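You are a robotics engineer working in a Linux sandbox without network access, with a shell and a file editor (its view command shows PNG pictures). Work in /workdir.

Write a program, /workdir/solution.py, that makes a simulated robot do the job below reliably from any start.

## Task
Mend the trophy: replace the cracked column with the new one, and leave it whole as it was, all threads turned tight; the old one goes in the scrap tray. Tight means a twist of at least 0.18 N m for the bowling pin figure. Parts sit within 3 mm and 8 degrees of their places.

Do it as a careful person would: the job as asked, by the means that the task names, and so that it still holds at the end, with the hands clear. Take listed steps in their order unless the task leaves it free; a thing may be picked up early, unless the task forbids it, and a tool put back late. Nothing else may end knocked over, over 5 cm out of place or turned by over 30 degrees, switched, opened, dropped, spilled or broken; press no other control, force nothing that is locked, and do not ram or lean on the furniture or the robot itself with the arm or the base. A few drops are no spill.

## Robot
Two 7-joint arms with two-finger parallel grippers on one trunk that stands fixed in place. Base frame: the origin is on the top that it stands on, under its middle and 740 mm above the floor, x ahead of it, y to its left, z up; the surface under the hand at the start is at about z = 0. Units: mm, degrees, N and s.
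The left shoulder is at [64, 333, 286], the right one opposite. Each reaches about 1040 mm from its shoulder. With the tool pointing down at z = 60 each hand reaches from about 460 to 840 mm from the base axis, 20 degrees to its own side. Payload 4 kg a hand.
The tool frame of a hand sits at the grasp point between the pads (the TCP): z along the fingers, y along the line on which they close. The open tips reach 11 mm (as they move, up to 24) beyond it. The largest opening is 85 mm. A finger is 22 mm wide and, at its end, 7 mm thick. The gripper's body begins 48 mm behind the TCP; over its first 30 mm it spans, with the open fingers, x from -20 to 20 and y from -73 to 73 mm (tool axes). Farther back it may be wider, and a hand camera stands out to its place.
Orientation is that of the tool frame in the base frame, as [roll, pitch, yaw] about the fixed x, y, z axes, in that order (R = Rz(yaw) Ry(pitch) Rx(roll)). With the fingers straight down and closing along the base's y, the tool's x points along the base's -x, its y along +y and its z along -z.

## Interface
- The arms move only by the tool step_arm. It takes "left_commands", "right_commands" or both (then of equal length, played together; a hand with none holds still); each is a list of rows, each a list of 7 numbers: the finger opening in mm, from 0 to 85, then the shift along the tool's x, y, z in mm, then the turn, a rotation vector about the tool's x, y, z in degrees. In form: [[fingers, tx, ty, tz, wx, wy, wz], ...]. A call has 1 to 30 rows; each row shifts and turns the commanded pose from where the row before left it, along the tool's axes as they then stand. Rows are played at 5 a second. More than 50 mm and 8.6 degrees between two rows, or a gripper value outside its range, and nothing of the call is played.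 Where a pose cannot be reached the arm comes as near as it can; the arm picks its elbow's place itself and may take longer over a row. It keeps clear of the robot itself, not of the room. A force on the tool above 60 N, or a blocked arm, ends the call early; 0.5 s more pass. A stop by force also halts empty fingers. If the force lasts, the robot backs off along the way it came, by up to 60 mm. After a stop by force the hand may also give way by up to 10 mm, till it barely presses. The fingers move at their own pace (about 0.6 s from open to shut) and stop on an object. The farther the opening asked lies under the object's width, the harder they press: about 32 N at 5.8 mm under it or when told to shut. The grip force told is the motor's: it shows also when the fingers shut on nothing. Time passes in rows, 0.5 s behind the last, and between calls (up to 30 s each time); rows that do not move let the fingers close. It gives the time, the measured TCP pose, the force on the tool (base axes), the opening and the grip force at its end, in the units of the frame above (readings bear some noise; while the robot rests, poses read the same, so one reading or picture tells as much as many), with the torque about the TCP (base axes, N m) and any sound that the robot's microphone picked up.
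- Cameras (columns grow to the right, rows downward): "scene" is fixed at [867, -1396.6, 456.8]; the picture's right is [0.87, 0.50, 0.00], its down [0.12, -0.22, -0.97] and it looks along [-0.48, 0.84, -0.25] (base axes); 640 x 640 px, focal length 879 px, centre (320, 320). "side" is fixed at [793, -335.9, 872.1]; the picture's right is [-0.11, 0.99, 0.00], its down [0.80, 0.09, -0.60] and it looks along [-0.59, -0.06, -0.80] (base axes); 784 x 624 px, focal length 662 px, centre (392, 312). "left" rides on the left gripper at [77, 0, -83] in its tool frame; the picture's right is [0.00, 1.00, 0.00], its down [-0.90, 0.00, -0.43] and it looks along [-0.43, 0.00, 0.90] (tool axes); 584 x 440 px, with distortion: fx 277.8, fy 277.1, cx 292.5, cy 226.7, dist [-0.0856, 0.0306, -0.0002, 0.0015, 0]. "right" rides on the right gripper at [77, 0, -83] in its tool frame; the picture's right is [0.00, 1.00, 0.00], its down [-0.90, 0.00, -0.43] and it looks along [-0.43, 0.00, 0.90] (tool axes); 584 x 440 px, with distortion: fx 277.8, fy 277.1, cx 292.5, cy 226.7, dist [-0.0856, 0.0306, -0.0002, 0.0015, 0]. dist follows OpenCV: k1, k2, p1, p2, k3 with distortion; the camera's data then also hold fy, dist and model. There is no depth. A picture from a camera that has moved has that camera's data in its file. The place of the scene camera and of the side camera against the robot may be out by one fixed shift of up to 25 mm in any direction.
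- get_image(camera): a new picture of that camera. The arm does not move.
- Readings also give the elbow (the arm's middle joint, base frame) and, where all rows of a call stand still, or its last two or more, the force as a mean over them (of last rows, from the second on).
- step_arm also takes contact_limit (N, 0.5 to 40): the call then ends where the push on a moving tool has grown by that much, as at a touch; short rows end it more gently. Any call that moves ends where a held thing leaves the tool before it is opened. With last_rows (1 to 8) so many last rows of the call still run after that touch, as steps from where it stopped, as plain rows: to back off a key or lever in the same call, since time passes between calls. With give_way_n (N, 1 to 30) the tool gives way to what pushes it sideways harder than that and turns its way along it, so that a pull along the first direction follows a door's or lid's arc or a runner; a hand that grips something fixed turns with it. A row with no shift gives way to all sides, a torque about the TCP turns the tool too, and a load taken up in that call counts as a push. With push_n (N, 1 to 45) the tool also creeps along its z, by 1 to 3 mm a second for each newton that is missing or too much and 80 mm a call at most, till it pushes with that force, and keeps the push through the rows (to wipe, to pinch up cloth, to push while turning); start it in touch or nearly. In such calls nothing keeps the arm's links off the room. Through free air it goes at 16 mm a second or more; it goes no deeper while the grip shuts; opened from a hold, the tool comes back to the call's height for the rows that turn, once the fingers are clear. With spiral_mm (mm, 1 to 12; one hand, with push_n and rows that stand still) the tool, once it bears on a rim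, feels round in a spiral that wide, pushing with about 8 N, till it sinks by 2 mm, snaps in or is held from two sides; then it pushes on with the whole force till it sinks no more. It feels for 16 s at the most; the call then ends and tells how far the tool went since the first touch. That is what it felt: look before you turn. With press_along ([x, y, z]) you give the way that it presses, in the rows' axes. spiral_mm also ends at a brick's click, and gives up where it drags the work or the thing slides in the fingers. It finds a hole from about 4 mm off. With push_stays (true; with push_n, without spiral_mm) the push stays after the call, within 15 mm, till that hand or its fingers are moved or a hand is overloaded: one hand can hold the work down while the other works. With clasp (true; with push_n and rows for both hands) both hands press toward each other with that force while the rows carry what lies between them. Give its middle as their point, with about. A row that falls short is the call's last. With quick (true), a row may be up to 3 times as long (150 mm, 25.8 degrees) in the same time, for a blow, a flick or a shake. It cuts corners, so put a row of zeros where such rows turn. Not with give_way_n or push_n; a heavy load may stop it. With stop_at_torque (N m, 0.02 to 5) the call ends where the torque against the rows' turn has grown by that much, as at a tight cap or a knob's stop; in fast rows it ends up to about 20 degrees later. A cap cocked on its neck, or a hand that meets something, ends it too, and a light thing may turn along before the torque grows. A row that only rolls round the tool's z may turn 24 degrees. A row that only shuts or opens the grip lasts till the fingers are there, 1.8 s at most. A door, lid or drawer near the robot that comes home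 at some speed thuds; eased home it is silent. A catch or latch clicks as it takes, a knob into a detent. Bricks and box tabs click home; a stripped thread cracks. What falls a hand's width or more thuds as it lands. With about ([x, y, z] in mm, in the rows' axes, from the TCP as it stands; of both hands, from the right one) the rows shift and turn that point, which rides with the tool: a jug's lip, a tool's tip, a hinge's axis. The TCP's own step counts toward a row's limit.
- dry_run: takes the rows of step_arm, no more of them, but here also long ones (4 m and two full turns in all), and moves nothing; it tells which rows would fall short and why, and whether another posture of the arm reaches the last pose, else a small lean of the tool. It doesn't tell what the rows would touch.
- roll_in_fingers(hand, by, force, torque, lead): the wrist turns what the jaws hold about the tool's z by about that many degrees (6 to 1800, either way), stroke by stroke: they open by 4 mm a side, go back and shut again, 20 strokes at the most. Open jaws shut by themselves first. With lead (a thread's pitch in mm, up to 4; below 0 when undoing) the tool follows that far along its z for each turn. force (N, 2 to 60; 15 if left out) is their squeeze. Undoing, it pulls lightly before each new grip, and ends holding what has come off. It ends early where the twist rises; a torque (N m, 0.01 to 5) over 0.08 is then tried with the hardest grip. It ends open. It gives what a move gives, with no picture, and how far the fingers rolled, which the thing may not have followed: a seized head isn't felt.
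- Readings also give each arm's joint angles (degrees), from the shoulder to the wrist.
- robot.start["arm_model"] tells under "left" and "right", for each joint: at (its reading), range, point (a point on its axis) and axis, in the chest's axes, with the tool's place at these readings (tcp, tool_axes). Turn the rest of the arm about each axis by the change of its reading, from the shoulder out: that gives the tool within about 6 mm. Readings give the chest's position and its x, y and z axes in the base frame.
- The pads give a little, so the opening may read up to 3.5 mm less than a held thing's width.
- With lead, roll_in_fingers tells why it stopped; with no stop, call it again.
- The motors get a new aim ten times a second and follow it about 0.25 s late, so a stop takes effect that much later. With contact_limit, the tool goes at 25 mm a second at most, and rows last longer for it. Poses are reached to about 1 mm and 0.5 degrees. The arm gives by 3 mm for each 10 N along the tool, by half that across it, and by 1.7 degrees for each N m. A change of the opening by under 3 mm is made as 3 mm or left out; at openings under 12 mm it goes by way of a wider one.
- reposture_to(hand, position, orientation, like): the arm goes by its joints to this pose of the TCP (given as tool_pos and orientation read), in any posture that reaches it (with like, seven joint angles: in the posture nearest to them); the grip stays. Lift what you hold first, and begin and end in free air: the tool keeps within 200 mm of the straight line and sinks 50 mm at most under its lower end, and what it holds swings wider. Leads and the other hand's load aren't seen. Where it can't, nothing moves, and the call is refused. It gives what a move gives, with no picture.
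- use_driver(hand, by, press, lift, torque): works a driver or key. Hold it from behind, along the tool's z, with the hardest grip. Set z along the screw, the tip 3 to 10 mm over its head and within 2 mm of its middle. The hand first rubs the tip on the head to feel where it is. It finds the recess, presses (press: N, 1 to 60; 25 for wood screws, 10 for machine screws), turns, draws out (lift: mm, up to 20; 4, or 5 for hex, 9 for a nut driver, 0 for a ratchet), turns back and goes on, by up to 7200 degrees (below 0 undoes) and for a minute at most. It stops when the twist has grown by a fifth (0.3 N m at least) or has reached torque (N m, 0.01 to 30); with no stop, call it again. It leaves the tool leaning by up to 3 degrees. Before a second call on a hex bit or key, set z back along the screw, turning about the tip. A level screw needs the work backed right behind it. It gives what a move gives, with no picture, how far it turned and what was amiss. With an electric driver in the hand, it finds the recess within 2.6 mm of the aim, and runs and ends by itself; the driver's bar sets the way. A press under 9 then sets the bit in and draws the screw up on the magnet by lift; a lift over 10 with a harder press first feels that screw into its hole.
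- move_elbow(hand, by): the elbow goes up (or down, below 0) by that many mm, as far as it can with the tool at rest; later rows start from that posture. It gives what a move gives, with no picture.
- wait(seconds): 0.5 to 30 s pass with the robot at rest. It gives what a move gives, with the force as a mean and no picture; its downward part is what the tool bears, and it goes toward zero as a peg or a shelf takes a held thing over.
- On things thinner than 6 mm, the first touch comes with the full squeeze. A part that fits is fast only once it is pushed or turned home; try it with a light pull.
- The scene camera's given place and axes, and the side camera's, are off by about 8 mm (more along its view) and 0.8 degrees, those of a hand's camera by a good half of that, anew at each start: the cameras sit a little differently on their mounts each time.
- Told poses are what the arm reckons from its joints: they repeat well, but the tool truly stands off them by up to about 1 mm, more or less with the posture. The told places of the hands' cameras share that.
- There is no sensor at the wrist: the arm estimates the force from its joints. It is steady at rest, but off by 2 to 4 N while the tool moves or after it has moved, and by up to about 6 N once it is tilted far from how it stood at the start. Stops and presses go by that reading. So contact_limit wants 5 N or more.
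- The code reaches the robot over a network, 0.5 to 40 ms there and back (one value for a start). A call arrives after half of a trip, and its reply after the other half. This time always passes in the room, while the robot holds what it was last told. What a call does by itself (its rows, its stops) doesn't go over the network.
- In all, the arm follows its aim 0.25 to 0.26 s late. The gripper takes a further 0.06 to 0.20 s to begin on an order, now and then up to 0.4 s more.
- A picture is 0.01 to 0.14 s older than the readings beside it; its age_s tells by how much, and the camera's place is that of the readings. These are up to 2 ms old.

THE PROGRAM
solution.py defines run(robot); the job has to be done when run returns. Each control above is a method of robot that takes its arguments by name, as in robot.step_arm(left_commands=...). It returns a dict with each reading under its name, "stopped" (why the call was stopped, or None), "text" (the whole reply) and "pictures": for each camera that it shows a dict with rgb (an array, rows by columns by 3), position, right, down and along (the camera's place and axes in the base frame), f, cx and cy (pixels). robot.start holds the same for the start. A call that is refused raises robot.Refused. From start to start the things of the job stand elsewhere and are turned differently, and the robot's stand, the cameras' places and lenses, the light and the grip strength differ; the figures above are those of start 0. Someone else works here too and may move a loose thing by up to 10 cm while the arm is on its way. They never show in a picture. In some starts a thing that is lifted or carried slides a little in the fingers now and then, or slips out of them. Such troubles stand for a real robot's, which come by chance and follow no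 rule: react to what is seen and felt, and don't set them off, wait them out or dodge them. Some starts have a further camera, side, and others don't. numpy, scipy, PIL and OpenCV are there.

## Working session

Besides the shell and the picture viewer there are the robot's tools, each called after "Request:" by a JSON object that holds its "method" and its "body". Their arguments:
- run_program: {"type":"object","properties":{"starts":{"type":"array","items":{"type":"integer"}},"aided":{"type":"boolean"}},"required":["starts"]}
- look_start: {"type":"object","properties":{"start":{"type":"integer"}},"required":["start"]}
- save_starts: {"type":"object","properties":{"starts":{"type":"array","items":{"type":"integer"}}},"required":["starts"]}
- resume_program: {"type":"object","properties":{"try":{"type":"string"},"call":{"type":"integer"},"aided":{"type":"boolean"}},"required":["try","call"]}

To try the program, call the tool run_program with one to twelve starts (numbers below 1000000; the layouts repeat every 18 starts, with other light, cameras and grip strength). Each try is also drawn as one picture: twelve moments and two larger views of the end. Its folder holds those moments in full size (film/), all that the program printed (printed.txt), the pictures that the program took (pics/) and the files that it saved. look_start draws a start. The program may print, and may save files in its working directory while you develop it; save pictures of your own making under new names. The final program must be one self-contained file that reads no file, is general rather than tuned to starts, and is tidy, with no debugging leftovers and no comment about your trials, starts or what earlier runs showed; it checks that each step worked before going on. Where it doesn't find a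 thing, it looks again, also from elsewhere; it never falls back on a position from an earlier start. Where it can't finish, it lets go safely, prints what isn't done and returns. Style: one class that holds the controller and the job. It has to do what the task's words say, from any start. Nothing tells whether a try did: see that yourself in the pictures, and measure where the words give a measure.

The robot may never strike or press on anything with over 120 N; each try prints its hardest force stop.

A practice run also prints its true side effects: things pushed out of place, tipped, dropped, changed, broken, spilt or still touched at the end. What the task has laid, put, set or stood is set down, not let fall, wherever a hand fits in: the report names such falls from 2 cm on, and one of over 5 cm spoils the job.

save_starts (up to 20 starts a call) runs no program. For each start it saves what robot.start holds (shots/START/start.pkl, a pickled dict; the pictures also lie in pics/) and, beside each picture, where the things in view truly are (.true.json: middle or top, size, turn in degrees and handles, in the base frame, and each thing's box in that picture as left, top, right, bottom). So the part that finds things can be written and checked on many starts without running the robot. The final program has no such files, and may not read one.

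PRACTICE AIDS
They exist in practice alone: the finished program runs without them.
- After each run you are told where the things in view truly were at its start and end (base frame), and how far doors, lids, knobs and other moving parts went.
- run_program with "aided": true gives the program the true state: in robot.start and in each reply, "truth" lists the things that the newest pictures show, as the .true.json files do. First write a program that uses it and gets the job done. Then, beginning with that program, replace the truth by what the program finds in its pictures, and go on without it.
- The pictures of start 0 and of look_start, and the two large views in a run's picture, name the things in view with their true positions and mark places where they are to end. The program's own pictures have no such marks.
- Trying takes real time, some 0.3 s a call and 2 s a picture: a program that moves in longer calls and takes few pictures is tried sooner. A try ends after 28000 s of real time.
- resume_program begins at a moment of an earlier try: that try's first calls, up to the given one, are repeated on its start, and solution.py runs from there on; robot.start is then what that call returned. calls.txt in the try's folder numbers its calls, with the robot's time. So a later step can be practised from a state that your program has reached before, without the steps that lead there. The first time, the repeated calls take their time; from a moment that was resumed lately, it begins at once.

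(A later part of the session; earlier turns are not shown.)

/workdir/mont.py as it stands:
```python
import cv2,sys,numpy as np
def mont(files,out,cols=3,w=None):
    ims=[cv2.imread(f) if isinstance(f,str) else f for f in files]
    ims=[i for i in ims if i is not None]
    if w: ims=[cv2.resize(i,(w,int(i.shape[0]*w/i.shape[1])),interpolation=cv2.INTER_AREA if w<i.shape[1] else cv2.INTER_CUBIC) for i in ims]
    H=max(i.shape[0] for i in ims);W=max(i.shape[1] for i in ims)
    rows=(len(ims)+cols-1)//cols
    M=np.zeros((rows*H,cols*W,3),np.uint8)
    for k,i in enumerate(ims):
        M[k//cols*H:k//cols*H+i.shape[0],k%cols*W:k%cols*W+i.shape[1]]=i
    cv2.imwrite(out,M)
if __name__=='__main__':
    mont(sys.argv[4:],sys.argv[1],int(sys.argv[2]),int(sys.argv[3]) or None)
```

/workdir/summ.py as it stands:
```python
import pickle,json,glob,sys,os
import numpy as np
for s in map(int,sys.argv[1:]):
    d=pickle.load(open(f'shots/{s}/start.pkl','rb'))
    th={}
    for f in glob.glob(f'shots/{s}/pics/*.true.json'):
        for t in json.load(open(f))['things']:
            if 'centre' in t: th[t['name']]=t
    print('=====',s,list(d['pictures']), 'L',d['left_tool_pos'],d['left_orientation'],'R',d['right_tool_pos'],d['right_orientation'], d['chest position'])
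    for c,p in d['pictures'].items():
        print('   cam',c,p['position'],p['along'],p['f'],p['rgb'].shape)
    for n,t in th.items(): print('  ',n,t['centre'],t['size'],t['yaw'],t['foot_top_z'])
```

```bash
cd /workdir
cat > t_fk.py <<'E'
import pickle,numpy as np
from scipy.spatial.transform import Rotation as Rot
np.set_printoptions(precision=2,suppress=True,linewidth=150)
d=pickle.load(open('shots/0/start.pkl','rb'))
def frames(m,q):
    R=np.eye(3);t=np.zeros(3);out=[]
    for i in range(7):
        a=np.array(m['axis'][i]);a/=np.linalg.norm(a);p=np.array(m['point'][i])
        out.append((R@p+t,R@a))
        Ri=Rot.from_rotvec(a*np.radians(q[i]-m['at'][i])).as_matrix()
        t=t+R@(p-Ri@p);R=R@Ri
    return out,R@np.array(m['tcp'])+t,R@np.array(m['tool_axes']).T
c=np.array(d['chest position'])
for h,q in [('right',[76.9,-41.9,75.0,77.8,43.1,109.0,130.0]),('left',[24.4,40.3,-70.1,54.8,39.0,105.0,102.9])]:
    o,p,R=frames(d['arm_model'][h],q);print(p+c,Rot.from_matrix(R).as_euler('xyz',degrees=True))
for s in (0,5,7):
  d=pickle.load(open(f'shots/{s}/start.pkl','rb'));c=np.array(d['chest position'])
  for h in ('left','right'):
    o,p,R=frames(d['arm_model'][h],np.zeros(7))
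    print(s,h,[ (a+c,b) for a,b in o],p+c,R.ravel())
E
python3 t_fk.py | sed 's/array//g'
```

```text
[ 299.37 -649.48  400.38] [-179.99    0.07  119.73]
[369.83 -68.28 386.8 ] [-179.93   -0.03  179.98]
0 left [(([ 60.1, 330. , 157.6]), ([ 0.,  0., -1.])), (([ 60.09, 335.33, 285.9 ]), ([-0.,  1.,  0.])), (([ 60.07, 341.78, 496.35]), ([0., 0., 1.])), (([ 60.15, 335.36, 706.67]), ([ 0.,  1., -0.])), (([ 60.14, 329.01, 915.14]), ([ 0., -0.,  1.])), (([  60.09,  328.78, 1021.05]), ([0., 1., 0.])), (([  60.14,  328.65, 1188.55]), ([ 0., -0.,  1.]))] [  60.11  328.68 1330.55] [-1. -0.  0.  0. -1. -0.  0. -0.  1.]
0 right [(([  60.1, -330. ,  157.6]), ([0., 0., 1.])), (([  60.11, -335.42,  285.9 ]), ([0., 1., 0.])), (([  60.1 , -341.78,  496.29]), ([ 0., -0., -1.])), (([  60.1 , -335.37,  706.69]), ([0., 1., 0.])), (([  60.13, -329.04,  915.12]), ([ 0., -0., -1.])), (([  60.1 , -328.86, 1021.07]), ([-0.,  1.,  0.])), (([  60.13, -328.64, 1188.47]), ([-0.,  0., -1.]))] [  60.14 -328.64 1330.57] [-1.  0.  0. -0. -1. -0.  0. -0.  1.]
5 left [(([ 60.2, 330.1, 157.7]), ([ 0.,  0., -1.])), (([ 60.18, 335.44, 286.  ]), ([-0.,  1.,  0.])), (([ 60.14, 341.85, 496.45]), ([ 0., -0.,  1.])), (([ 60.16, 335.46, 706.79]), ([-0.,  1.,  0.])), (([ 60.17, 329.09, 915.28]), ([ 0., -0.,  1.])), (([  60.18,  328.94, 1021.15]), ([-0.,  1.,  0.])), (([  60.17,  328.68, 1188.65]), ([ 0., -0.,  1.]))] [  60.25  328.61 1330.65] [-1.  0.  0. -0. -1. -0.  0. -0.  1.]
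5 right [(([  60.2, -329.9,  157.7]), ([0., 0., 1.])), (([  60.21, -335.22,  286.  ]), ([-0.,  1.,  0.])), (([  60.21, -341.62,  496.4 ]), ([ 0.,  0., -1.])), (([  60.19, -335.29,  706.76]), ([-0.,  1.,  0.])), (([  60.08, -328.91,  915.23]), ([ 0.,  0., -1.])), (([  60.11, -328.72, 1021.16]), ([-0.,  1.,  0.])), (([  60.15, -328.56, 1188.66]), ([ 0.,  0., -1.]))] [  60.16 -328.51 1330.66] [-1.  0. -0. -0. -1. -0. -0. -0.  1.]
7 left [(([ 60.1, 329.8, 157.5]), ([ 0.,  0., -1.])), (([ 60.12, 335.2 , 285.8 ]), ([-0.,  1.,  0.])), (([ 60.09, 341.5 , 496.18]), ([0., 0., 1.])), (([ 60.16, 335.12, 706.6 ]), ([-0.,  1., -0.])), (([ 60.14, 328.83, 914.98]), ([0., 0., 1.])), (([  60.16,  328.6 , 1020.94]), ([-0.,  1., -0.])), (([  60.2 ,  328.5 , 1188.44]), ([-0.,  0.,  1.]))] [  60.25  328.53 1330.44] [-1.  0. -0. -0. -1.  0. -0.  0.  1.]
7 right [(([  60.1, -330.2,  157.5]), ([0., 0., 1.])), (([  60.15, -335.58,  285.8 ]), ([0., 1., 0.])), (([  60.14, -341.98,  496.18]), ([-0., -0., -1.])), (([  60.1 , -335.58,  706.6 ]), ([-0.,  1.,  0.])), (([  60.13, -329.17,  915.07]), ([-0.,  0., -1.])), (([  60.15, -329.07, 1020.95]), ([0., 1., 0.])), (([  60.15, -328.89, 1188.45]), ([-0.,  0., -1.]))] [  60.15 -328.91 1330.45] [-1. -0.  0.  0. -1. -0.  0. -0.  1.]
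```

Request:
{"method": "save_starts", "body": {"starts": [18,19,20,21,22,23,24,25,26,27,28,29,30,31,32,33,34,35]}}

```text
shots/18: start.pkl, pics/000_scene.true.json, pics/000_right.true.json, pics/000_left.true.json, pics/000_side.true.json
shots/19: start.pkl, pics/000_scene.true.json, pics/000_right.true.json, pics/000_left.true.json, pics/000_side.true.json
shots/20: start.pkl, pics/000_scene.true.json, pics/000_right.true.json, pics/000_left.true.json, pics/000_side.true.json
shots/21: start.pkl, pics/000_scene.true.json, pics/000_right.true.json, pics/000_left.true.json, pics/000_side.true.json
shots/22: start.pkl, pics/000_scene.true.json, pics/000_right.true.json, pics/000_left.true.json, pics/000_side.true.json
shots/23: start.pkl, pics/000_scene.true.json, pics/000_right.true.json, pics/000_left.true.json, pics/000_side.true.json
shots/24: start.pkl, pics/000_scene.true.json, pics/000_right.true.json, pics/000_left.true.json, pics/000_side.true.json
shots/25: start.pkl, pics/000_scene.true.json, pics/000_right.true.json, pics/000_left.true.json, pics/000_side.true.json
shots/26: start.pkl, pics/000_scene.true.json, pics/000_right.true.json, pics/000_left.true.json, pics/000_side.true.json
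shots/27: start.pkl, pics/000_scene.true.json, pics/000_right.true.json, pics/000_left.true.json, pics/000_side.true.json
shots/28: start.pkl, pics/000_scene.true.json, pics/000_right.true.json, pics/000_left.true.json, pics/000_side.true.json
shots/29: start.pkl, pics/000_scene.true.json, pics/000_right.true.json, pics/000_left.true.json, pics/000_side.true.json
shots/30: start.pkl, pics/000_scene.true.json, pics/000_right.true.json, pics/000_left.true.json, pics/000_side.true.json
shots/31: start.pkl, pics/000_scene.true.json, pics/000_right.true.json, pics/000_left.true.json, pics/000_side.true.json
shots/32: start.pkl, pics/000_scene.true.json, pics/000_right.true.json, pics/000_left.true.json, pics/000_side.true.json
shots/33: start.pkl, pics/000_scene.true.json, pics/000_right.true.json, pics/000_left.true.json, pics/000_side.true.json
shots/34: start.pkl, pics/000_scene.true.json, pics/000_right.true.json, pics/000_left.true.json, pics/000_side.true.json
shots/35: start.pkl, pics/000_scene.true.json, pics/000_right.true.json, pics/000_left.true.json, pics/000_side.true.json
```

```bash
cd /workdir; python3 summ.py 18 19 22 24 30 | grep -E '=====|cam s|base|  column \[|tray|leaflet'; python3 mont.py v/a.png 6 330 $(for i in $(seq 18 35); do echo shots/$i/pics/000_scene.png; done)
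python3 -c "
import cv2
from mont import mont
a=cv2.imread('shots/12/pics/000_scene.png')[0:230,0:330]
b=cv2.imread('shots/14/pics/000_scene.png')[0:250,400:640]
c=cv2.imread('shots/13/pics/000_side.png')[0:624,200:600]
d=cv2.imread('shots/6/pics/000_side.png')[0:450,200:600]
mont([cv2.resize(a,None,fx=2,fy=2),cv2.resize(b,None,fx=2,fy=2),c,d],'v/b.png',2)"
```

```text
===== 18 ['scene', 'right', 'left', 'side'] L [456.8, -56.6, 387.1] [-180.0, 0.0, 179.9] R [395.1, -486.7, 361.4] [180.0, 0.1, -179.9] [0.2, -0.0, 285.7]
   cam scene [  548.5 -1489.6   534.4] [-0.2268  0.9218 -0.3145] 879.2 (640, 640, 3)
   cam side [  786.1 -1600.2  1104.3] [-0.3111  0.7453 -0.5897] 857.2 (624, 784, 3)
   trophy base [203.0, -285.0, 86.0] [105.0, 105.0, 172.0] -81.0 [0.0, 173.0]
   column [398.0, -311.0, 38.0] [42.0, 42.0, 75.0] -107.0 [0.0, 75.0]
   trophy leaflet [434.0, -50.0, 133.0] [420.0, 193.0, 265.0] -35.0 [0.0, 265.0]
   scrap tray [467.0, -580.0, 18.0] [140.0, 120.0, 35.0] -45.0 [0.0, 35.0]
===== 19 ['scene', 'right', 'left', 'side'] L [538.2, -74.8, 285.5] [-179.9, 0.1, -179.9] R [372.4, -504.6, 397.6] [180.0, 0.0, -180.0] [-0.1, -0.1, 285.8]
   cam scene [  558.6 -1066.3   452.7] [-0.3753  0.8566 -0.3542] 774.5 (640, 640, 3)
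   cam side [  518.8 -1660.4   997.8] [-0.1692  0.834  -0.5251] 857.2 (624, 784, 3)
   trophy base [199.0, -241.0, 86.0] [105.0, 105.0, 172.0] -59.0 [0.0, 173.0]
   column [293.0, -404.0, 38.0] [42.0, 42.0, 75.0] 107.0 [0.0, 75.0]
   trophy leaflet [430.0, -141.0, 133.0] [420.0, 193.0, 265.0] -37.0 [0.0, 265.0]
   scrap tray [396.0, -509.0, 18.0] [140.0, 120.0, 35.0] -45.0 [0.0, 35.0]
===== 22 ['scene', 'right', 'left', 'side'] L [541.7, -41.6, 320.9] [-180.0, 0.0, -180.0] R [375.0, -502.2, 403.9] [-180.0, 0.0, -180.0] [0.0, -0.0, 285.9]
   cam scene [1173.3 -785.8  532.8] [-0.8022  0.5317 -0.2716] 879.2 (640, 640, 3)
   cam side [-33.4 466.1 678.3] [ 0.2071 -0.7755 -0.5965] 642.6 (624, 784, 3)
   trophy base [198.0, -332.0, 86.0] [105.0, 105.0, 172.0] 102.0 [0.0, 173.0]
   column [28.0, -108.0, 38.0] [42.0, 42.0, 75.0] 168.0 [0.0, 75.0]
===== 24 ['scene', 'right', 'left', 'side'] L [368.2, 79.1, 344.8] [180.0, 0.0, -180.0] R [323.2, -192.5, 409.1] [180.0, 0.0, 180.0] [-0.1, 0.1, 285.7]
   cam scene [ 887.  -950.3  432.5] [-0.6326  0.75   -0.1932] 879.2 (640, 640, 3)
   cam side [729.9 829.5 828.9] [-0.4402 -0.7135 -0.5451] 857.2 (624, 784, 3)
   trophy base [194.0, -59.0, 86.0] [105.0, 105.0, 172.0] 175.0 [0.0, 173.0]
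   column [155.0, -179.0, 38.0] [42.0, 42.0, 75.0] 67.0 [0.0, 75.0]
   scrap tray [130.0, 190.0, 18.0] [140.0, 120.0, 35.0] 90.0 [0.0, 35.0]
===== 30 ['scene', 'right', 'left', 'side'] L [459.5, -1.7, 393.2] [-180.0, 0.0, -180.0] R [399.0, -483.9, 361.5] [180.0, 0.0, 180.0] [0.1, -0.0, 285.8]
   cam scene [ 779.3 -691.3  516.7] [-0.6789  0.6037 -0.4179] 608.3 (640, 640, 3)
   cam side [  242.1 -1159.8   848.5] [-0.0135  0.8024 -0.5966] 857.2 (624, 784, 3)
   trophy base [226.0, -362.0, 86.0] [105.0, 105.0, 172.0] 57.0 [0.0, 173.0]
   column [128.0, -246.0, 38.0] [42.0, 42.0, 75.0] -18.0 [0.0, 75.0]
```

View /workdir/v/a.png

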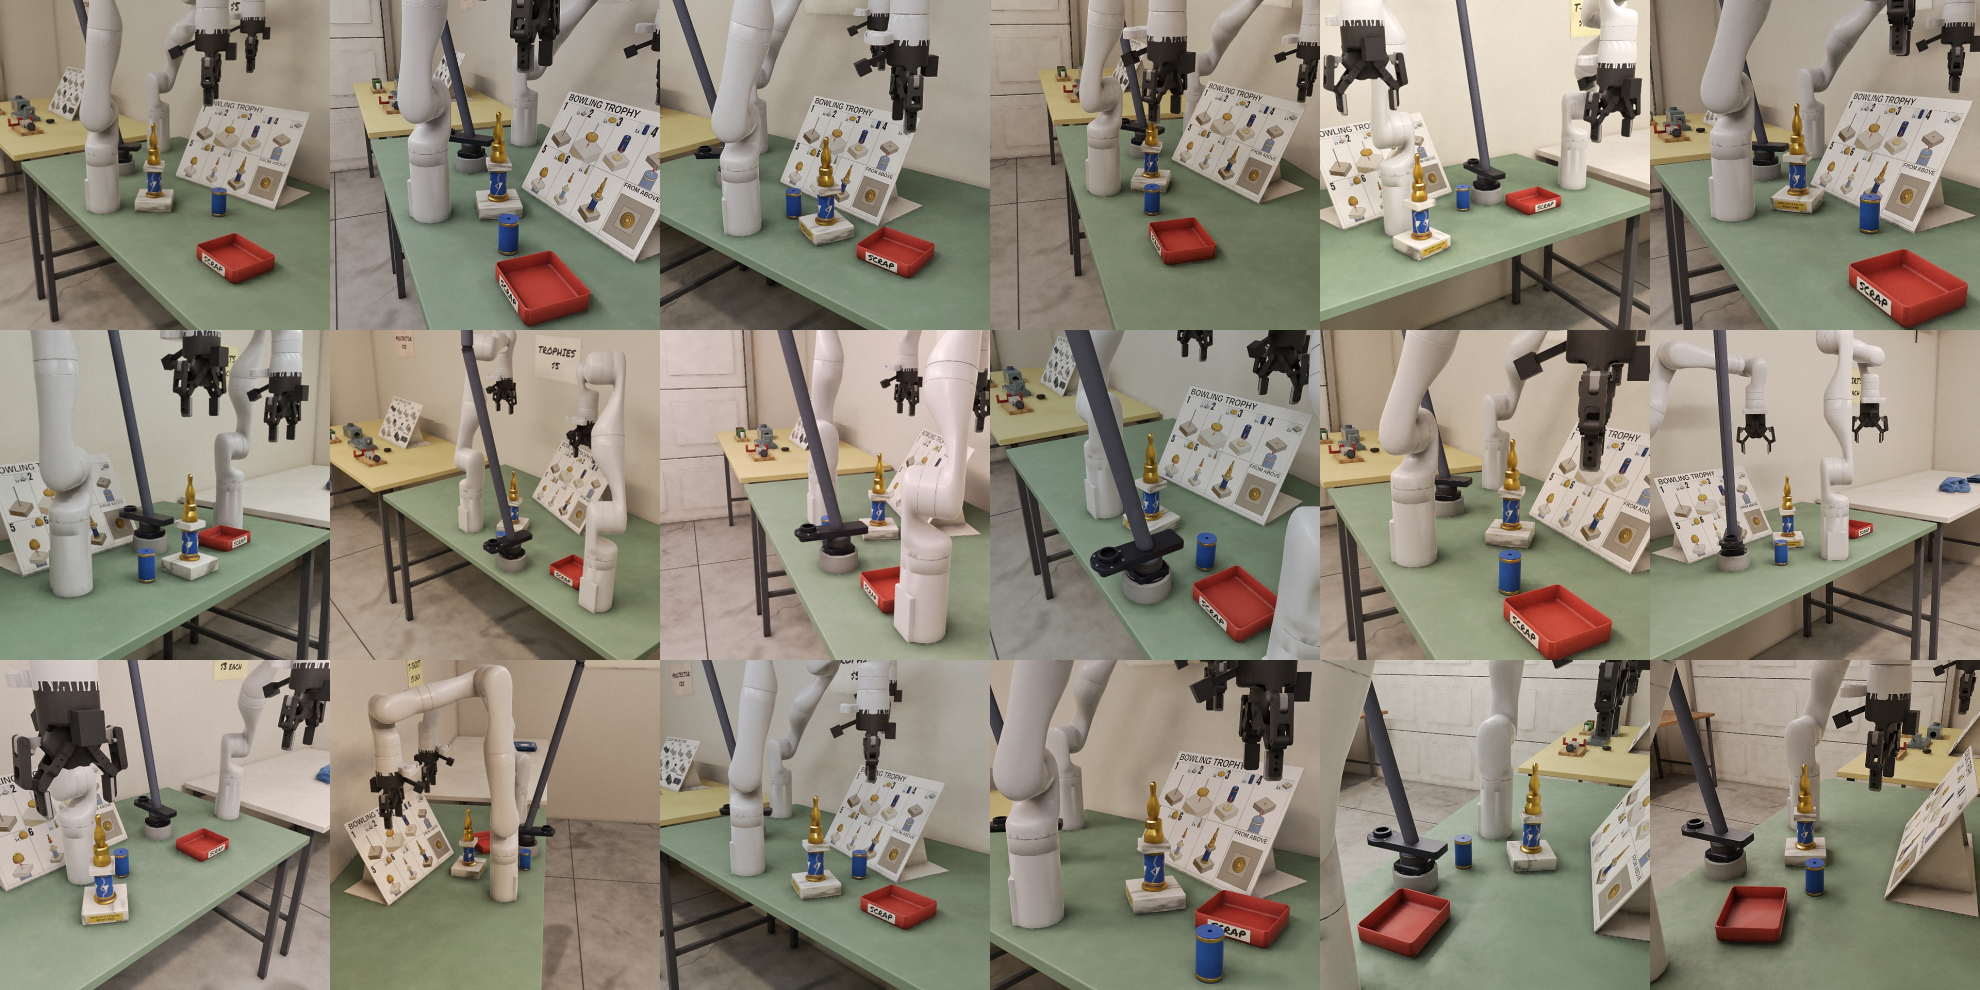

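```bash
cd /workdir; cat > lib.py <<'E'
import numpy as np, pickle, time
from scipy.spatial.transform import Rotation as Rot
np.set_printoptions(precision=2, suppress=True, linewidth=160)
def rotm(axis, ang):
    x, y, z = axis
    K = np.array([[0, -z, y], [z, 0, -x], [-y, x, 0]])
    ang = np.asarray(ang)[..., None, None]
    return np.eye(3) + np.sin(ang) * K + (1 - np.cos(ang)) * (K @ K)
def tool(yaw, tilt=0, roll=0):
    "tool x (camera side) heads toward yaw; tilt>0 swings the fingers toward the camera side"
    return Rot.from_euler('xyz', [180 + roll, -tilt, yaw], degrees=True).as_matrix()
def zero_model(start, hand):
    m = start['arm_model'][hand]; c = np.array(start['chest position'])
    R = np.eye(3); t = np.zeros(3); P = []; A = []
    for i in range(7):
        a = np.array(m['axis'][i]); a /= np.linalg.norm(a); p = np.array(m['point'][i])
        P.append(R @ p + t + c); A.append(R @ a)
        Ri = rotm(a, -np.radians(m['at'][i])); t = t + R @ (p - Ri @ p); R = R @ Ri
    return dict(P=np.array(P), A=np.array(A), tcp=R @ np.array(m['tcp']) + t + c, R=R @ np.array(m['tool_axes']).T, lim=np.array(m['range']))
def fk(m, q):
    q = np.radians(np.atleast_2d(q)); n = len(q)
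    R = np.tile(np.eye(3), (n, 1, 1)); t = np.zeros((n, 3)); Rs = []; ts = []
    for i in range(7):
        Ri = rotm(m['A'][i], q[:, i]); p = m['P'][i]
        t = t + np.einsum('nij,nj->ni', R, p - Ri @ p); R = R @ Ri
        Rs.append(R); ts.append(t)
    return np.stack(Rs, 1), np.stack(ts, 1), R @ m['tcp'] + t, R @ m['R']
def ik(m, p, Rt, q0, it=40):
    q = np.array(np.atleast_2d(q0), float)
    for _ in range(it):
        Rs, ts, tp, tR = fk(m, q)
        e = np.c_[(p - tp), 300 * Rot.from_matrix(Rt @ tR.transpose(0, 2, 1)).as_rotvec()]
        a = np.einsum('nkij,kj->nki', Rs, m['A']); o = np.einsum('nkij,kj->nki', Rs, m['P']) + ts
        J = np.concatenate([np.cross(a, tp[:, None] - o), 300 * a], 2)
        dq = np.einsum('nki,ni->nk', J, np.linalg.solve(J.transpose(0, 2, 1) @ J + 100 * np.eye(6), e[..., None])[..., 0])
        dq *= np.minimum(1, 0.4 / (np.abs(dq).max(1, keepdims=True) + 1e-9))
        q = np.clip(q + np.degrees(dq), m['lim'][:, 0], m['lim'][:, 1])
    return q, np.linalg.norm(e, axis=1)
class Dev:
    def __init__(s, robot):
        s.r = robot; s.last = robot.start; s.gap = {h: 85 for h in ('left', 'right')}; s.n = 0
        st = robot.start if 'arm_model' in robot.start else pickle.load(open('/workdir/shots/0/start.pkl', 'rb'))
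        s.m = {h: zero_model(st, h) for h in s.gap}
        if 'clock' not in s.last: s.call('wait', seconds=0.5)
        s.truth = {}; s.note(robot.start)
    def note(s, r):
        for t in r.get('truth') or []:
            if 'centre' in t: s.truth[t['name']] = t
    def call(s, name, **k):
        r = getattr(s.r, name)(**k)
        if 'clock' in r: s.last = r
        if hasattr(s, 'truth'): s.note(r)
        return r
    def show(s, tag, h, r=None):
        r = r or s.last
        extra = {k: v for k, v in r.items() if not k.startswith(('left_', 'right_', 'chest')) and k not in ('text', 'pictures', 'truth', 'clock') and v is not None and 'joints allow' not in k}
        print(tag, 't', r.get('clock'), *[r.get(f'{h}_{k}') for k in ('tool_pos', 'orientation', 'wrist_force', 'moment', 'finger_gap', 'grip_force', 'joint angles')], extra, flush=True)
    def pose(s, h):
        return np.array(s.last[h + '_tool_pos']), Rot.from_euler('xyz', s.last[h + '_orientation'], degrees=True).as_matrix()
    def rows(s, h, p, R, step=45, turn=8, start=None):
        p0, R0 = start or s.pose(h)
        w = Rot.from_matrix(R0.T @ R).as_rotvec(degrees=True); d = np.array(p) - p0
        n = int(max(1, np.ceil(np.linalg.norm(d) / step), np.ceil(np.linalg.norm(w) / turn)))
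        out = []
        for i in range(n):
            Ri = R0 @ Rot.from_rotvec(w * i / n, degrees=True).as_matrix()
            out.append([s.gap[h], *map(float, Ri.T @ d / n), *map(float, w / n)])
        return out
    def move(s, h, p, R=None, gap=None, step=45, turn=8, **k):
        if gap is not None: s.gap[h] = gap
        rows = s.rows(h, p, s.pose(h)[1] if R is None else R, step, turn)
        for i in range(0, len(rows), 30):
            r = s.call('step_arm', **{h + '_commands': rows[i:i + 30]}, **k)
            if r['stopped']: break
        return r
    def grip(s, h, gap, n=1):
        s.gap[h] = gap
        return s.call('step_arm', **{h + '_commands': [[gap, 0, 0, 0, 0, 0, 0]] * n})
    def seed(s, h, p, R):
        m = s.m[h]; w = np.array(p) - 310 * R[:, 2] - m['P'][1]
        az = np.degrees(np.arctan2(w[1], w[0])); d = min(np.linalg.norm(w), 730)
        q4 = 180 - np.degrees(np.arccos((421**2 + 314**2 - d * d) / (2 * 421 * 314)))
        q2 = np.degrees(np.arctan2(np.hypot(w[0], w[1]), w[2]) - np.arccos((421**2 + d * d - 314**2) / (2 * 421 * d)))
        yaw = np.degrees(np.arctan2(R[1, 0], R[0, 0])); sg = m['A'][0][2]
        return [sg * az, q2, 0, q4, 0, 180 - q2 - q4, sg * ((yaw - az + 180) % 360 - 180)]
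    def repost(s, h, p, R):
        q, e = ik(s.m[h], np.array(p, float), R, s.seed(h, p, R))
        print('like', q[0], e)
        return s.call('reposture_to', hand=h, position=list(map(float, p)), orientation=list(map(float, Rot.from_matrix(R).as_euler('xyz', degrees=True))), like=list(map(float, q[0])))
    def pic(s, cam, tag=None):
        r = s.call('get_image', camera=cam); p = r['pictures'][cam]; s.n += 1
        pickle.dump(dict(pic=p, cam=cam, read={k: v for k, v in s.last.items() if k not in ('pictures', 'arm_model')}, truth=r.get('truth')), open(f'p{s.n:03d}_{tag or cam}.pkl', 'wb'))
        return p
E
cat > solution.py <<'E'
import sys; sys.path.insert(0, '/workdir')
from lib import *
def run(robot):
    d = Dev(robot); h = 'right'
    T = np.array(d.truth['trophy base']['centre']); T[2] = 0
    up = np.array([0, 0, 1.])
    t = time.time()
    d.move('left', [400, 330, 450], tool(160)); d.show('park', 'left')
    d.repost(h, T + 380 * up, tool(40)); d.show('above', h); print('real', time.time() - t)
    for yaw in (40, 130, -50):
        d.move(h, T + 340 * up, tool(yaw)); d.show('look', h); d.pic(h)
    d.move(h, T + 290 * up, tool(40)); d.pic(h)
    d.move(h, T + 270 * up + [110, 92, 0], tool(40, -25)); d.show('tilt', h); d.pic(h)
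    d.move(h, T + 170 * up + [110, 92, 0], tool(40, -45)); d.show('tilt', h); d.pic(h)
    d.move(h, T + 300 * up + [110, 92, 0], tool(40, 0))
    d.move(h, T + 300 * up, tool(40)); d.move(h, T + 212 * up, tool(40), step=20); d.show('at', h); d.pic(h)
    d.grip(h, 0); d.show('grip', h); d.pic(h); d.pic('scene')
    for k in range(4):
        t = time.time()
        r = d.call('roll_in_fingers', hand=h, by=-720, force=30, lead=-1.5); d.show('roll', h); print('real', time.time() - t)
        d.pic(h); d.pic('scene'); print([(k, v['centre'], v['yaw'], v['tilt']) for k, v in d.truth.items()])
        if r[h + '_grip_force'] > 5: break
E
```

```text
(no output)
```

Request:
{"method": "run_program", "body": {"starts": [6], "aided": true}}

```text
start 6: the program ran to its end; ended at 31 s after 24 calls; force stops 0; side effects: none; picture: runs/004_start6/film.png
truly, at the start (base frame, mm): trophy base middle [194.0, -59.0, 86.0], turned 175.0 degrees; column ring middle [194.0, -59.0, 38.0], turned 175.0 degrees; column middle [155.0, -179.0, 38.0], turned 67.0 degrees; marble tier middle [194.0, -59.0, 125.0], turned 175.0 degrees; trophy riser middle [194.0, -59.0, 147.0], turned 175.0 degrees; bowling pin figure middle [194.0, -59.0, 207.0], turned 175.0 degrees; cracked column middle [194.0, -59.0, 79.0], turned 175.0 degrees; scrap tray top [130.0, 190.0, 4.0], turned 90.0 degrees
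truly, at the end (base frame, mm): trophy base middle [194.0, -59.0, 86.0], turned 175.0 degrees; column ring middle [194.0, -59.0, 38.0], turned 175.0 degrees; column middle [155.0, -179.0, 38.0], turned 67.0 degrees; marble tier middle [194.0, -59.0, 125.0], turned 175.0 degrees; trophy riser middle [194.0, -59.0, 147.0], turned 175.0 degrees; bowling pin figure middle [194.0, -59.0, 207.0], turned 175.0 degrees; cracked column middle [194.0, -59.0, 79.0], turned 175.0 degrees; scrap tray top [130.0, 190.0, 4.0], turned 90.0 degrees; scrap tray middle [130.0, 190.0, 18.0], turned 90.0 degrees
0.8, 0.1] [0.2, 0.17, -0.01] 85.1 0.1 [-59.3, 21.5, -89.7, 74.5, 22.2, 104.1, 175.3] {}
like [ 63.77  -1.61   0.34  94.69   0.    86.92 -23.44] [0.]
above t 11.2 [193.8, -58.8, 379.4] [-180.0, 0.0, 40.0] [-0.6, -1.8, 0.4] [0.28, -0.07, -0.03] 85.1 0.1 [72.7, -1.9, 8.9, 95.0, 0.2, 86.8, -23.8] {}
real 8.86493468284607
look t 11.9 [194.5, -59.1, 340.6] [-180.0, 0.1, 40.0] [-1.2, -2.3, -0.8] [0.31, -0.12, -0.09] 85.1 0.0 [72.0, -1.1, 8.6, 101.5, 0.1, 79.7, -23.4] {}
look t 15.0 [194.2, -59.1, 339.4] [179.7, -0.2, 130.1] [0.7, -0.8, -0.1] [0.05, 0.08, 0.0] 85.1 0.1 [70.4, -1.4, 6.9, 101.9, 0.1, 79.1, 66.6] {}
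look t 24.0 [194.2, -66.5, 337.9] [-178.0, 4.3, -60.2] [-0.4, -1.1, -0.4] [0.17, 0.02, 0.03] 85.1 0.1 [176.4, -48.4, 53.6, 106.8, 40.6, 99.3, 176.2] {}
tilt t 25.6 [194.2, -66.5, 337.9] [-178.0, 4.3, -60.2] [-0.3, -1.0, -0.4] [0.16, 0.03, 0.05] 85.1 0.0 [176.4, -48.4, 53.6, 106.8, 40.6, 99.3, 176.1] {'right hand out of reach, approached as far as the arm can': 'row 1 (row 1: joint 1, 7 at its end (1 is at the shoulder); short by 13.0 mm and 8.0 degrees)'}
tilt t 26.4 [194.2, -66.5, 337.9] [-178.0, 4.3, -60.2] [-0.3, -1.1, -0.4] [0.16, 0.03, 0.04] 85.1 0.1 [176.4, -48.4, 53.6, 106.8, 40.6, 99.3, 176.2] {'right hand out of reach, approached as far as the arm can': 'row 1 (row 1: joint 1, 7 at its end (1 is at the shoulder); short by 16.0 mm and 8.0 degrees)'}
at t 28.7 [194.2, -66.5, 337.9] [-178.0, 4.3, -60.2] [-0.4, -1.1, -0.5] [0.18, 0.02, 0.04] 85.1 0.1 [176.4, -48.4, 53.6, 106.8, 40.6, 99.3, 176.2] {'right hand out of reach, approached as far as the arm can': 'row 1 (row 1: joint 1, 7 at its end (1 is at the shoulder); short by 10.0 mm and 8.0 degrees)'}
grip t 30.0 [194.2, -66.5, 337.8] [-178.0, 4.3, -60.2] [-0.4, -1.1, -0.4] [0.18, 0.01, 0.05] 0.0 18.1 [176.4, -48.4, 53.6, 106.8, 40.6, 99.3, 176.2] {}
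roll t 31.0 [194.2, -66.5, 337.8] [-178.0, 4.3, -60.2] [-0.4, -1.1, -0.4] [0.17, 0.03, 0.03] 0.0 18.1 [176.4, -48.4, 53.6, 106.8, 40.6, 99.3, 176.2] {'stopped': 'the jaws are shut, and hold nothing', 'fingers rolled': 0.0, 'strokes': 0}
real 0.8521561622619629
[('trophy base', [194.0, -59.0, 86.0], 175.0, 0), ('column ring', [194.0, -59.0, 38.0], 175.0, 0), ('column', [155.0, -179.0, 38.0], 67.0, 0), ('marble tier', [194.0, -59.0, 125.0], 175.0, 0), ('trophy riser', [194.0, -59.0, 147.0], 175.0, 0), ('bowling pin figure', [194.0, -59.0, 207.0], 175.0, 0), ('cracked column', [194.0, -59.0, 79.0], 175.0, 0), ('scrap tray', [130.0, 190.0, 18.0], 90.0, 0)]
```

```bash
cd /workdir; sed -i 's/for yaw in (40, 130, -50):/for yaw in (130, 40, -50):/' solution.py
```

```text
(no output)
```

Request:
{"method": "run_program", "body": {"starts": [6], "aided": true}}

```text
start 6: the program ran to its end; ended at 276 s after 33 calls; force stops 0; side effects: none; picture: runs/005_start6/film.png
truly, at the start (base frame, mm): trophy base middle [194.0, -59.0, 86.0], turned 175.0 degrees; column ring middle [194.0, -59.0, 38.0], turned 175.0 degrees; column middle [155.0, -179.0, 38.0], turned 67.0 degrees; marble tier middle [194.0, -59.0, 125.0], turned 175.0 degrees; trophy riser middle [194.0, -59.0, 147.0], turned 175.0 degrees; bowling pin figure middle [194.0, -59.0, 207.0], turned 175.0 degrees; cracked column middle [194.0, -59.0, 79.0], turned 175.0 degrees; scrap tray top [130.0, 190.0, 4.0], turned 90.0 degrees
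truly, at the end (base frame, mm): trophy base middle [194.0, -59.0, 86.0], turned 176.0 degrees; column ring middle [194.0, -58.0, 38.0], turned 177.0 degrees; column middle [155.0, -179.0, 38.0], turned 67.0 degrees; marble tier middle [194.0, -58.0, 125.0], turned 177.0 degrees; trophy riser middle [194.0, -58.0, 147.0], turned 177.0 degrees; bowling pin figure middle [194.0, -59.0, 213.0], turned 75.0 degrees; cracked column middle [194.0, -58.0, 79.0], turned 177.0 degrees; scrap tray top [130.0, 190.0, 4.0], turned 90.0 degrees; scrap tray middle [130.0, 190.0, 18.0], turned 90.0 degrees; trophy leaflet middle [-190.0, -154.0, 133.0], turned 90.0 degrees
0, -59.0, 86.0], 175.0, 0), ('column ring', [194.0, -59.0, 38.0], 175.0, 0), ('column', [155.0, -179.0, 38.0], 67.0, 0), ('marble tier', [194.0, -59.0, 125.0], 175.0, 0), ('trophy riser', [194.0, -59.0, 147.0], 175.0, 0), ('bowling pin figure', [194.0, -59.0, 209.0], 175.0, 0), ('cracked column', [194.0, -59.0, 79.0], 175.0, 0), ('scrap tray', [130.0, 190.0, 18.0], 90.0, 0), ('trophy leaflet', [-190.0, -154.0, 133.0], 90.0, 0)]
roll t 163.4 [194.1, -58.1, 217.6] [180.0, 1.5, -139.9] [-0.5, -1.4, -0.7] [0.1, 0.09, 0.2] 38.3 0.0 [0.2, 26.7, -85.8, 117.9, 31.4, 62.7, 119.5] {'fingers rolled': -720.0, 'strokes': 5}
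real 174.67023491859436
[('trophy base', [194.0, -59.0, 86.0], 175.0, 0), ('column ring', [194.0, -59.0, 38.0], 175.0, 0), ('column', [155.0, -179.0, 38.0], 67.0, 0), ('marble tier', [194.0, -59.0, 125.0], 175.0, 0), ('trophy riser', [194.0, -59.0, 147.0], 175.0, 0), ('bowling pin figure', [194.0, -59.0, 211.0], 174.0, 0), ('cracked column', [194.0, -59.0, 79.0], 175.0, 0), ('scrap tray', [130.0, 190.0, 18.0], 90.0, 0), ('trophy leaflet', [-190.0, -154.0, 133.0], 90.0, 0)]
roll t 232.9 [194.9, -58.2, 221.2] [178.7, 1.2, -139.5] [-0.3, -1.4, -0.2] [0.08, 0.05, 0.04] 38.3 0.2 [-2.0, 28.2, -88.4, 117.6, 31.7, 63.4, 119.8] {'fingers rolled': -720.0, 'strokes': 5}
real 170.3236587047577
[('trophy base', [194.0, -59.0, 86.0], 175.0, 0), ('column ring', [194.0, -59.0, 38.0], 175.0, 0), ('column', [155.0, -179.0, 38.0], 67.0, 0), ('marble tier', [194.0, -59.0, 125.0], 175.0, 0), ('trophy riser', [194.0, -59.0, 147.0], 175.0, 0), ('bowling pin figure', [194.0, -59.0, 213.0], 174.0, 0), ('cracked column', [194.0, -59.0, 79.0], 175.0, 0), ('scrap tray', [130.0, 190.0, 18.0], 90.0, 0), ('trophy leaflet', [-190.0, -154.0, 133.0], 90.0, 0)]
roll t 276.4 [194.8, -58.6, 222.6] [178.3, -0.6, 153.0] [-0.3, -1.2, -0.8] [0.3, 0.01, 0.01] 38.9 0.1 [-1.1, 19.6, -79.3, 117.6, 22.4, 58.8, 64.0] {'stopped': 'it turns too hard, or the strokes slip, at about 0.36 N m', 'fingers rolled': -272.0, 'strokes': 4}
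real 99.66037678718567
[('trophy base', [194.0, -59.0, 86.0], 176.0, 0), ('column ring', [194.0, -58.0, 38.0], 177.0, 0), ('column', [155.0, -179.0, 38.0], 67.0, 0), ('marble tier', [194.0, -58.0, 125.0], 177.0, 0), ('trophy riser', [194.0, -58.0, 147.0], 177.0, 0), ('bowling pin figure', [194.0, -59.0, 213.0], 75.0, 0), ('cracked column', [194.0, -58.0, 79.0], 177.0, 0), ('scrap tray', [130.0, 190.0, 18.0], 90.0, 0), ('trophy leaflet', [-190.0, -154.0, 133.0], 90.0, 0)]
```

```bash
cd /workdir; cut -c1-260 runs/005_start6/printed.txt | grep -v '^\[(' | head -14; ls runs/005_start6/pics | tr '\n' ' '; python3 mont.py v/a.png 3 0 $(ls runs/005_start6/pics/*right.png | tail -n +2 | head -9)
```

```text
park t 3.1 [399.8, 330.2, 450.3] [179.9, 0.0, 160.1] [1.3, -0.5, 0.2] [0.1, 0.14, 0.02] 85.1 0.1 [-58.9, 21.4, -89.4, 74.4, 22.3, 104.3, 175.2] {}
like [ 63.77  -1.61   0.34  94.69   0.    86.92 -23.44] [0.]
above t 11.2 [193.9, -59.2, 380.0] [-179.8, 0.0, 40.2] [0.0, -1.7, 0.4] [0.21, -0.01, -0.04] 85.1 0.1 [71.1, -1.9, 7.5, 94.9, 0.0, 86.9, -23.4] {}
real 9.217100620269775
look t 14.1 [193.9, -59.1, 339.9] [179.9, 0.3, 129.9] [0.5, -0.4, 0.3] [0.01, 0.16, 0.0] 85.1 0.0 [69.9, -1.1, 6.0, 101.6, 0.5, 79.5, 65.9] {}
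look t 17.1 [194.3, -59.0, 340.0] [-179.7, 0.3, 40.0] [0.8, -1.5, 0.7] [0.05, 0.17, 0.09] 85.1 0.1 [66.0, -0.9, 3.0, 101.4, -0.4, 79.7, -22.9] {}
look t 20.1 [193.7, -58.9, 340.4] [-179.9, -0.4, -50.2] [-1.2, -1.1, -0.2] [0.16, -0.09, -0.1] 85.1 0.0 [63.1, -0.9, -0.7, 101.3, 0.4, 79.7, -114.1] {}
tilt t 24.5 [303.6, 33.6, 271.4] [-179.8, 24.8, 40.4] [-2.0, -0.7, 0.8] [0.17, -0.4, 0.06] 85.1 0.1 [54.0, 37.4, 3.2, 65.0, -6.7, 102.0, -10.6] {}
tilt t 25.9 [303.8, 32.4, 169.2] [179.8, 45.0, 39.6] [-1.9, -0.9, 1.5] [0.26, -0.38, -0.03] 85.1 0.1 [51.4, 58.4, 2.0, 53.7, -9.2, 112.4, -9.9] {}
at t 30.9 [194.5, -59.0, 211.8] [179.8, 0.3, 39.9] [-0.7, -0.6, 0.0] [0.05, -0.06, -0.01] 85.1 0.0 [61.5, 6.7, -2.2, 118.8, 0.4, 54.9, -24.1] {}
grip t 32.3 [194.1, -58.8, 212.5] [179.8, 0.2, 40.2] [-2.6, 1.0, -0.6] [0.13, -0.12, 0.02] 25.7 24.3 [61.5, 6.5, -2.3, 118.8, 0.4, 54.9, -23.8] {}
roll t 93.3 [194.9, -58.0, 215.0] [-179.9, 0.5, -139.8] [1.1, -1.3, -0.7] [0.14, 0.26, 0.11] 38.3 0.2 [27.6, 8.9, -40.4, 118.0, 7.4, 55.0, 148.3] {'fingers rolled': -720.0, 'strokes': 5}
real 160.7124400138855
roll t 163.4 [194.1, -58.1, 217.6] [180.0, 1.5, -139.9] [-0.5, -1.4, -0.7] [0.1, 0.09, 0.2] 38.3 0.0 [0.2, 26.7, -85.8, 117.9, 31.4, 62.7, 119.5] {'fingers rolled': -720.0, 'strokes': 5}
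000_left.json 000_left.png 000_right.json 000_right.png 000_scene.json 000_scene.png 000_side.json 000_side.png 005_right.json 005_right.png 008_right.json 008_right.png 010_right.json 010_right.png 013_right.json 013_right.png 015_right.json 015_right.png 017_right.json 017_right.png 022_right.json 022_right.png 024_right.json 024_right.png 025_scene.json 025_scene.png 028_right.json 028_right.png 029_scene.json 029_scene.png 032_right.json 032_right.png 033_scene.json 033_scene.png 036_right.json 036_right.png 037_scene.json 037_scene.png 040_right.json 040_right.png 041_scene.json 041_scene.png 
```

View /workdir/v/a.png

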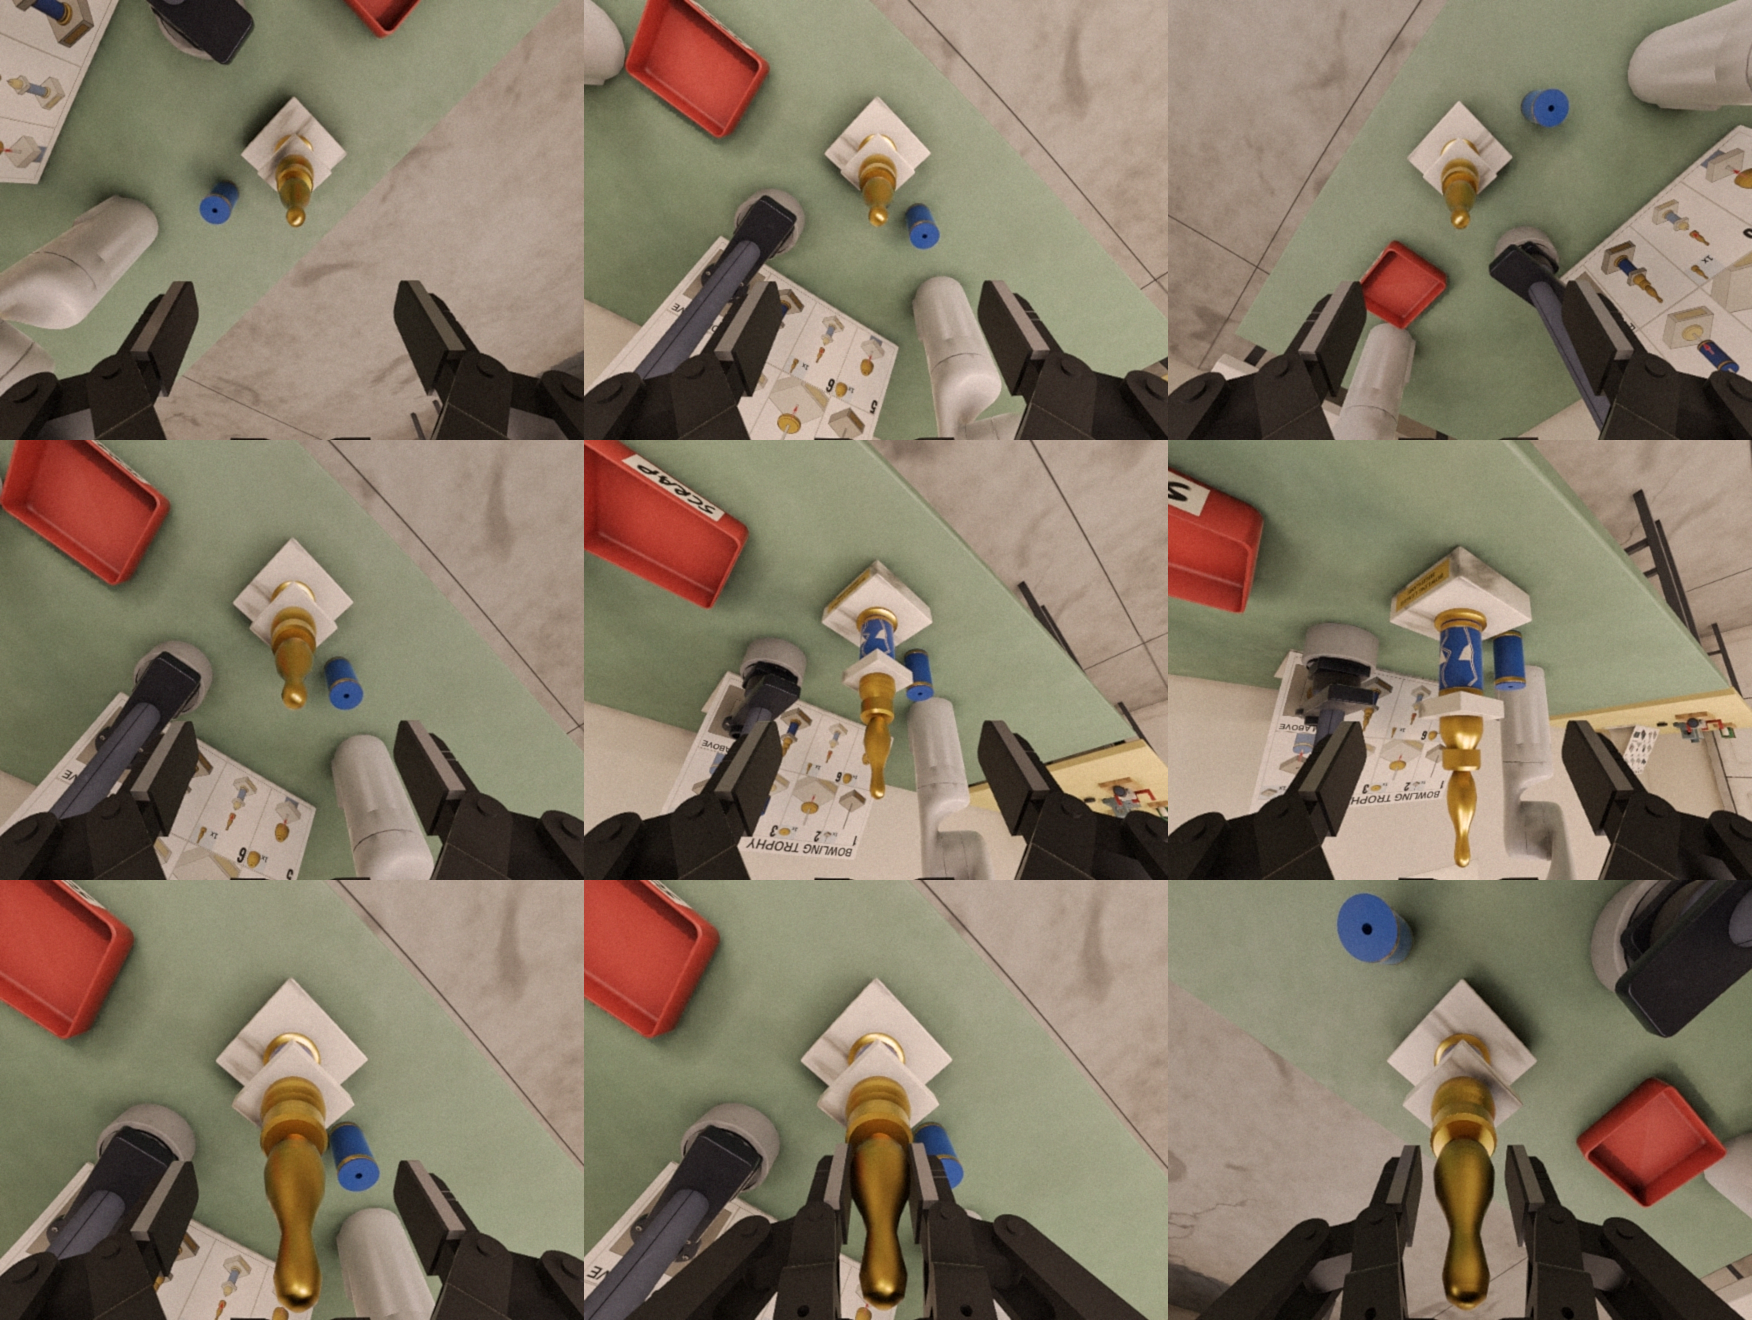

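```bash
cd /workdir; sed -n 17,24p runs/005_start6/calls.txt; cat > solution.py <<'E'
import sys; sys.path.insert(0, '/workdir')
from lib import *
def run(robot):
    d = Dev(robot); h = 'right'
    T = np.array([194., -59, 0]); up = np.array([0, 0, 1.])
    def roll(deg, gap, per=24, **k):
        n = int(np.ceil(abs(deg) / per)); d.gap[h] = gap
        return d.call('step_arm', **{h + '_commands': [[gap, 0, 0, 0, 0, 0, deg / n]] * n}, **k)
    def fig():
        d.call('get_image', camera='scene'); print('   ', [(k[-6:], v['centre'], v['yaw'], v['tilt']) for k, v in d.truth.items() if k in ('trophy base', 'bowling pin figure', 'marble tier')])
    t = time.time()
    roll(140, 45); d.show('back', h); print('real', time.time() - t)
    for k in range(11):
        t = time.time()
        d.grip(h, 0); d.show('grip', h)
        if k == 0:
            for j in range(6): roll(-4, 0); d.show('brk', h)
            roll(-300, 0)
        else:
            roll(-324, 0, quick=(k == 2))
        d.show('turn', h)
        d.call('step_arm', right_commands=[[0, 0, 0, -2, 0, 0, 0]]); d.show('pull', h); fig()
        d.call('step_arm', right_commands=[[0, 0, 0, 1.1, 0, 0, 0]])
        d.grip(h, 36); roll(324, 36); d.show('back', h); print('real', time.time() - t)
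E
```

```text
17 30.9 s step_arm
18 30.9 s get_image
19 32.3 s step_arm
20 32.3 s get_image
21 32.4 s get_image
22 93.3 s roll_in_fingers
23 93.3 s get_image
24 93.3 s get_image
```

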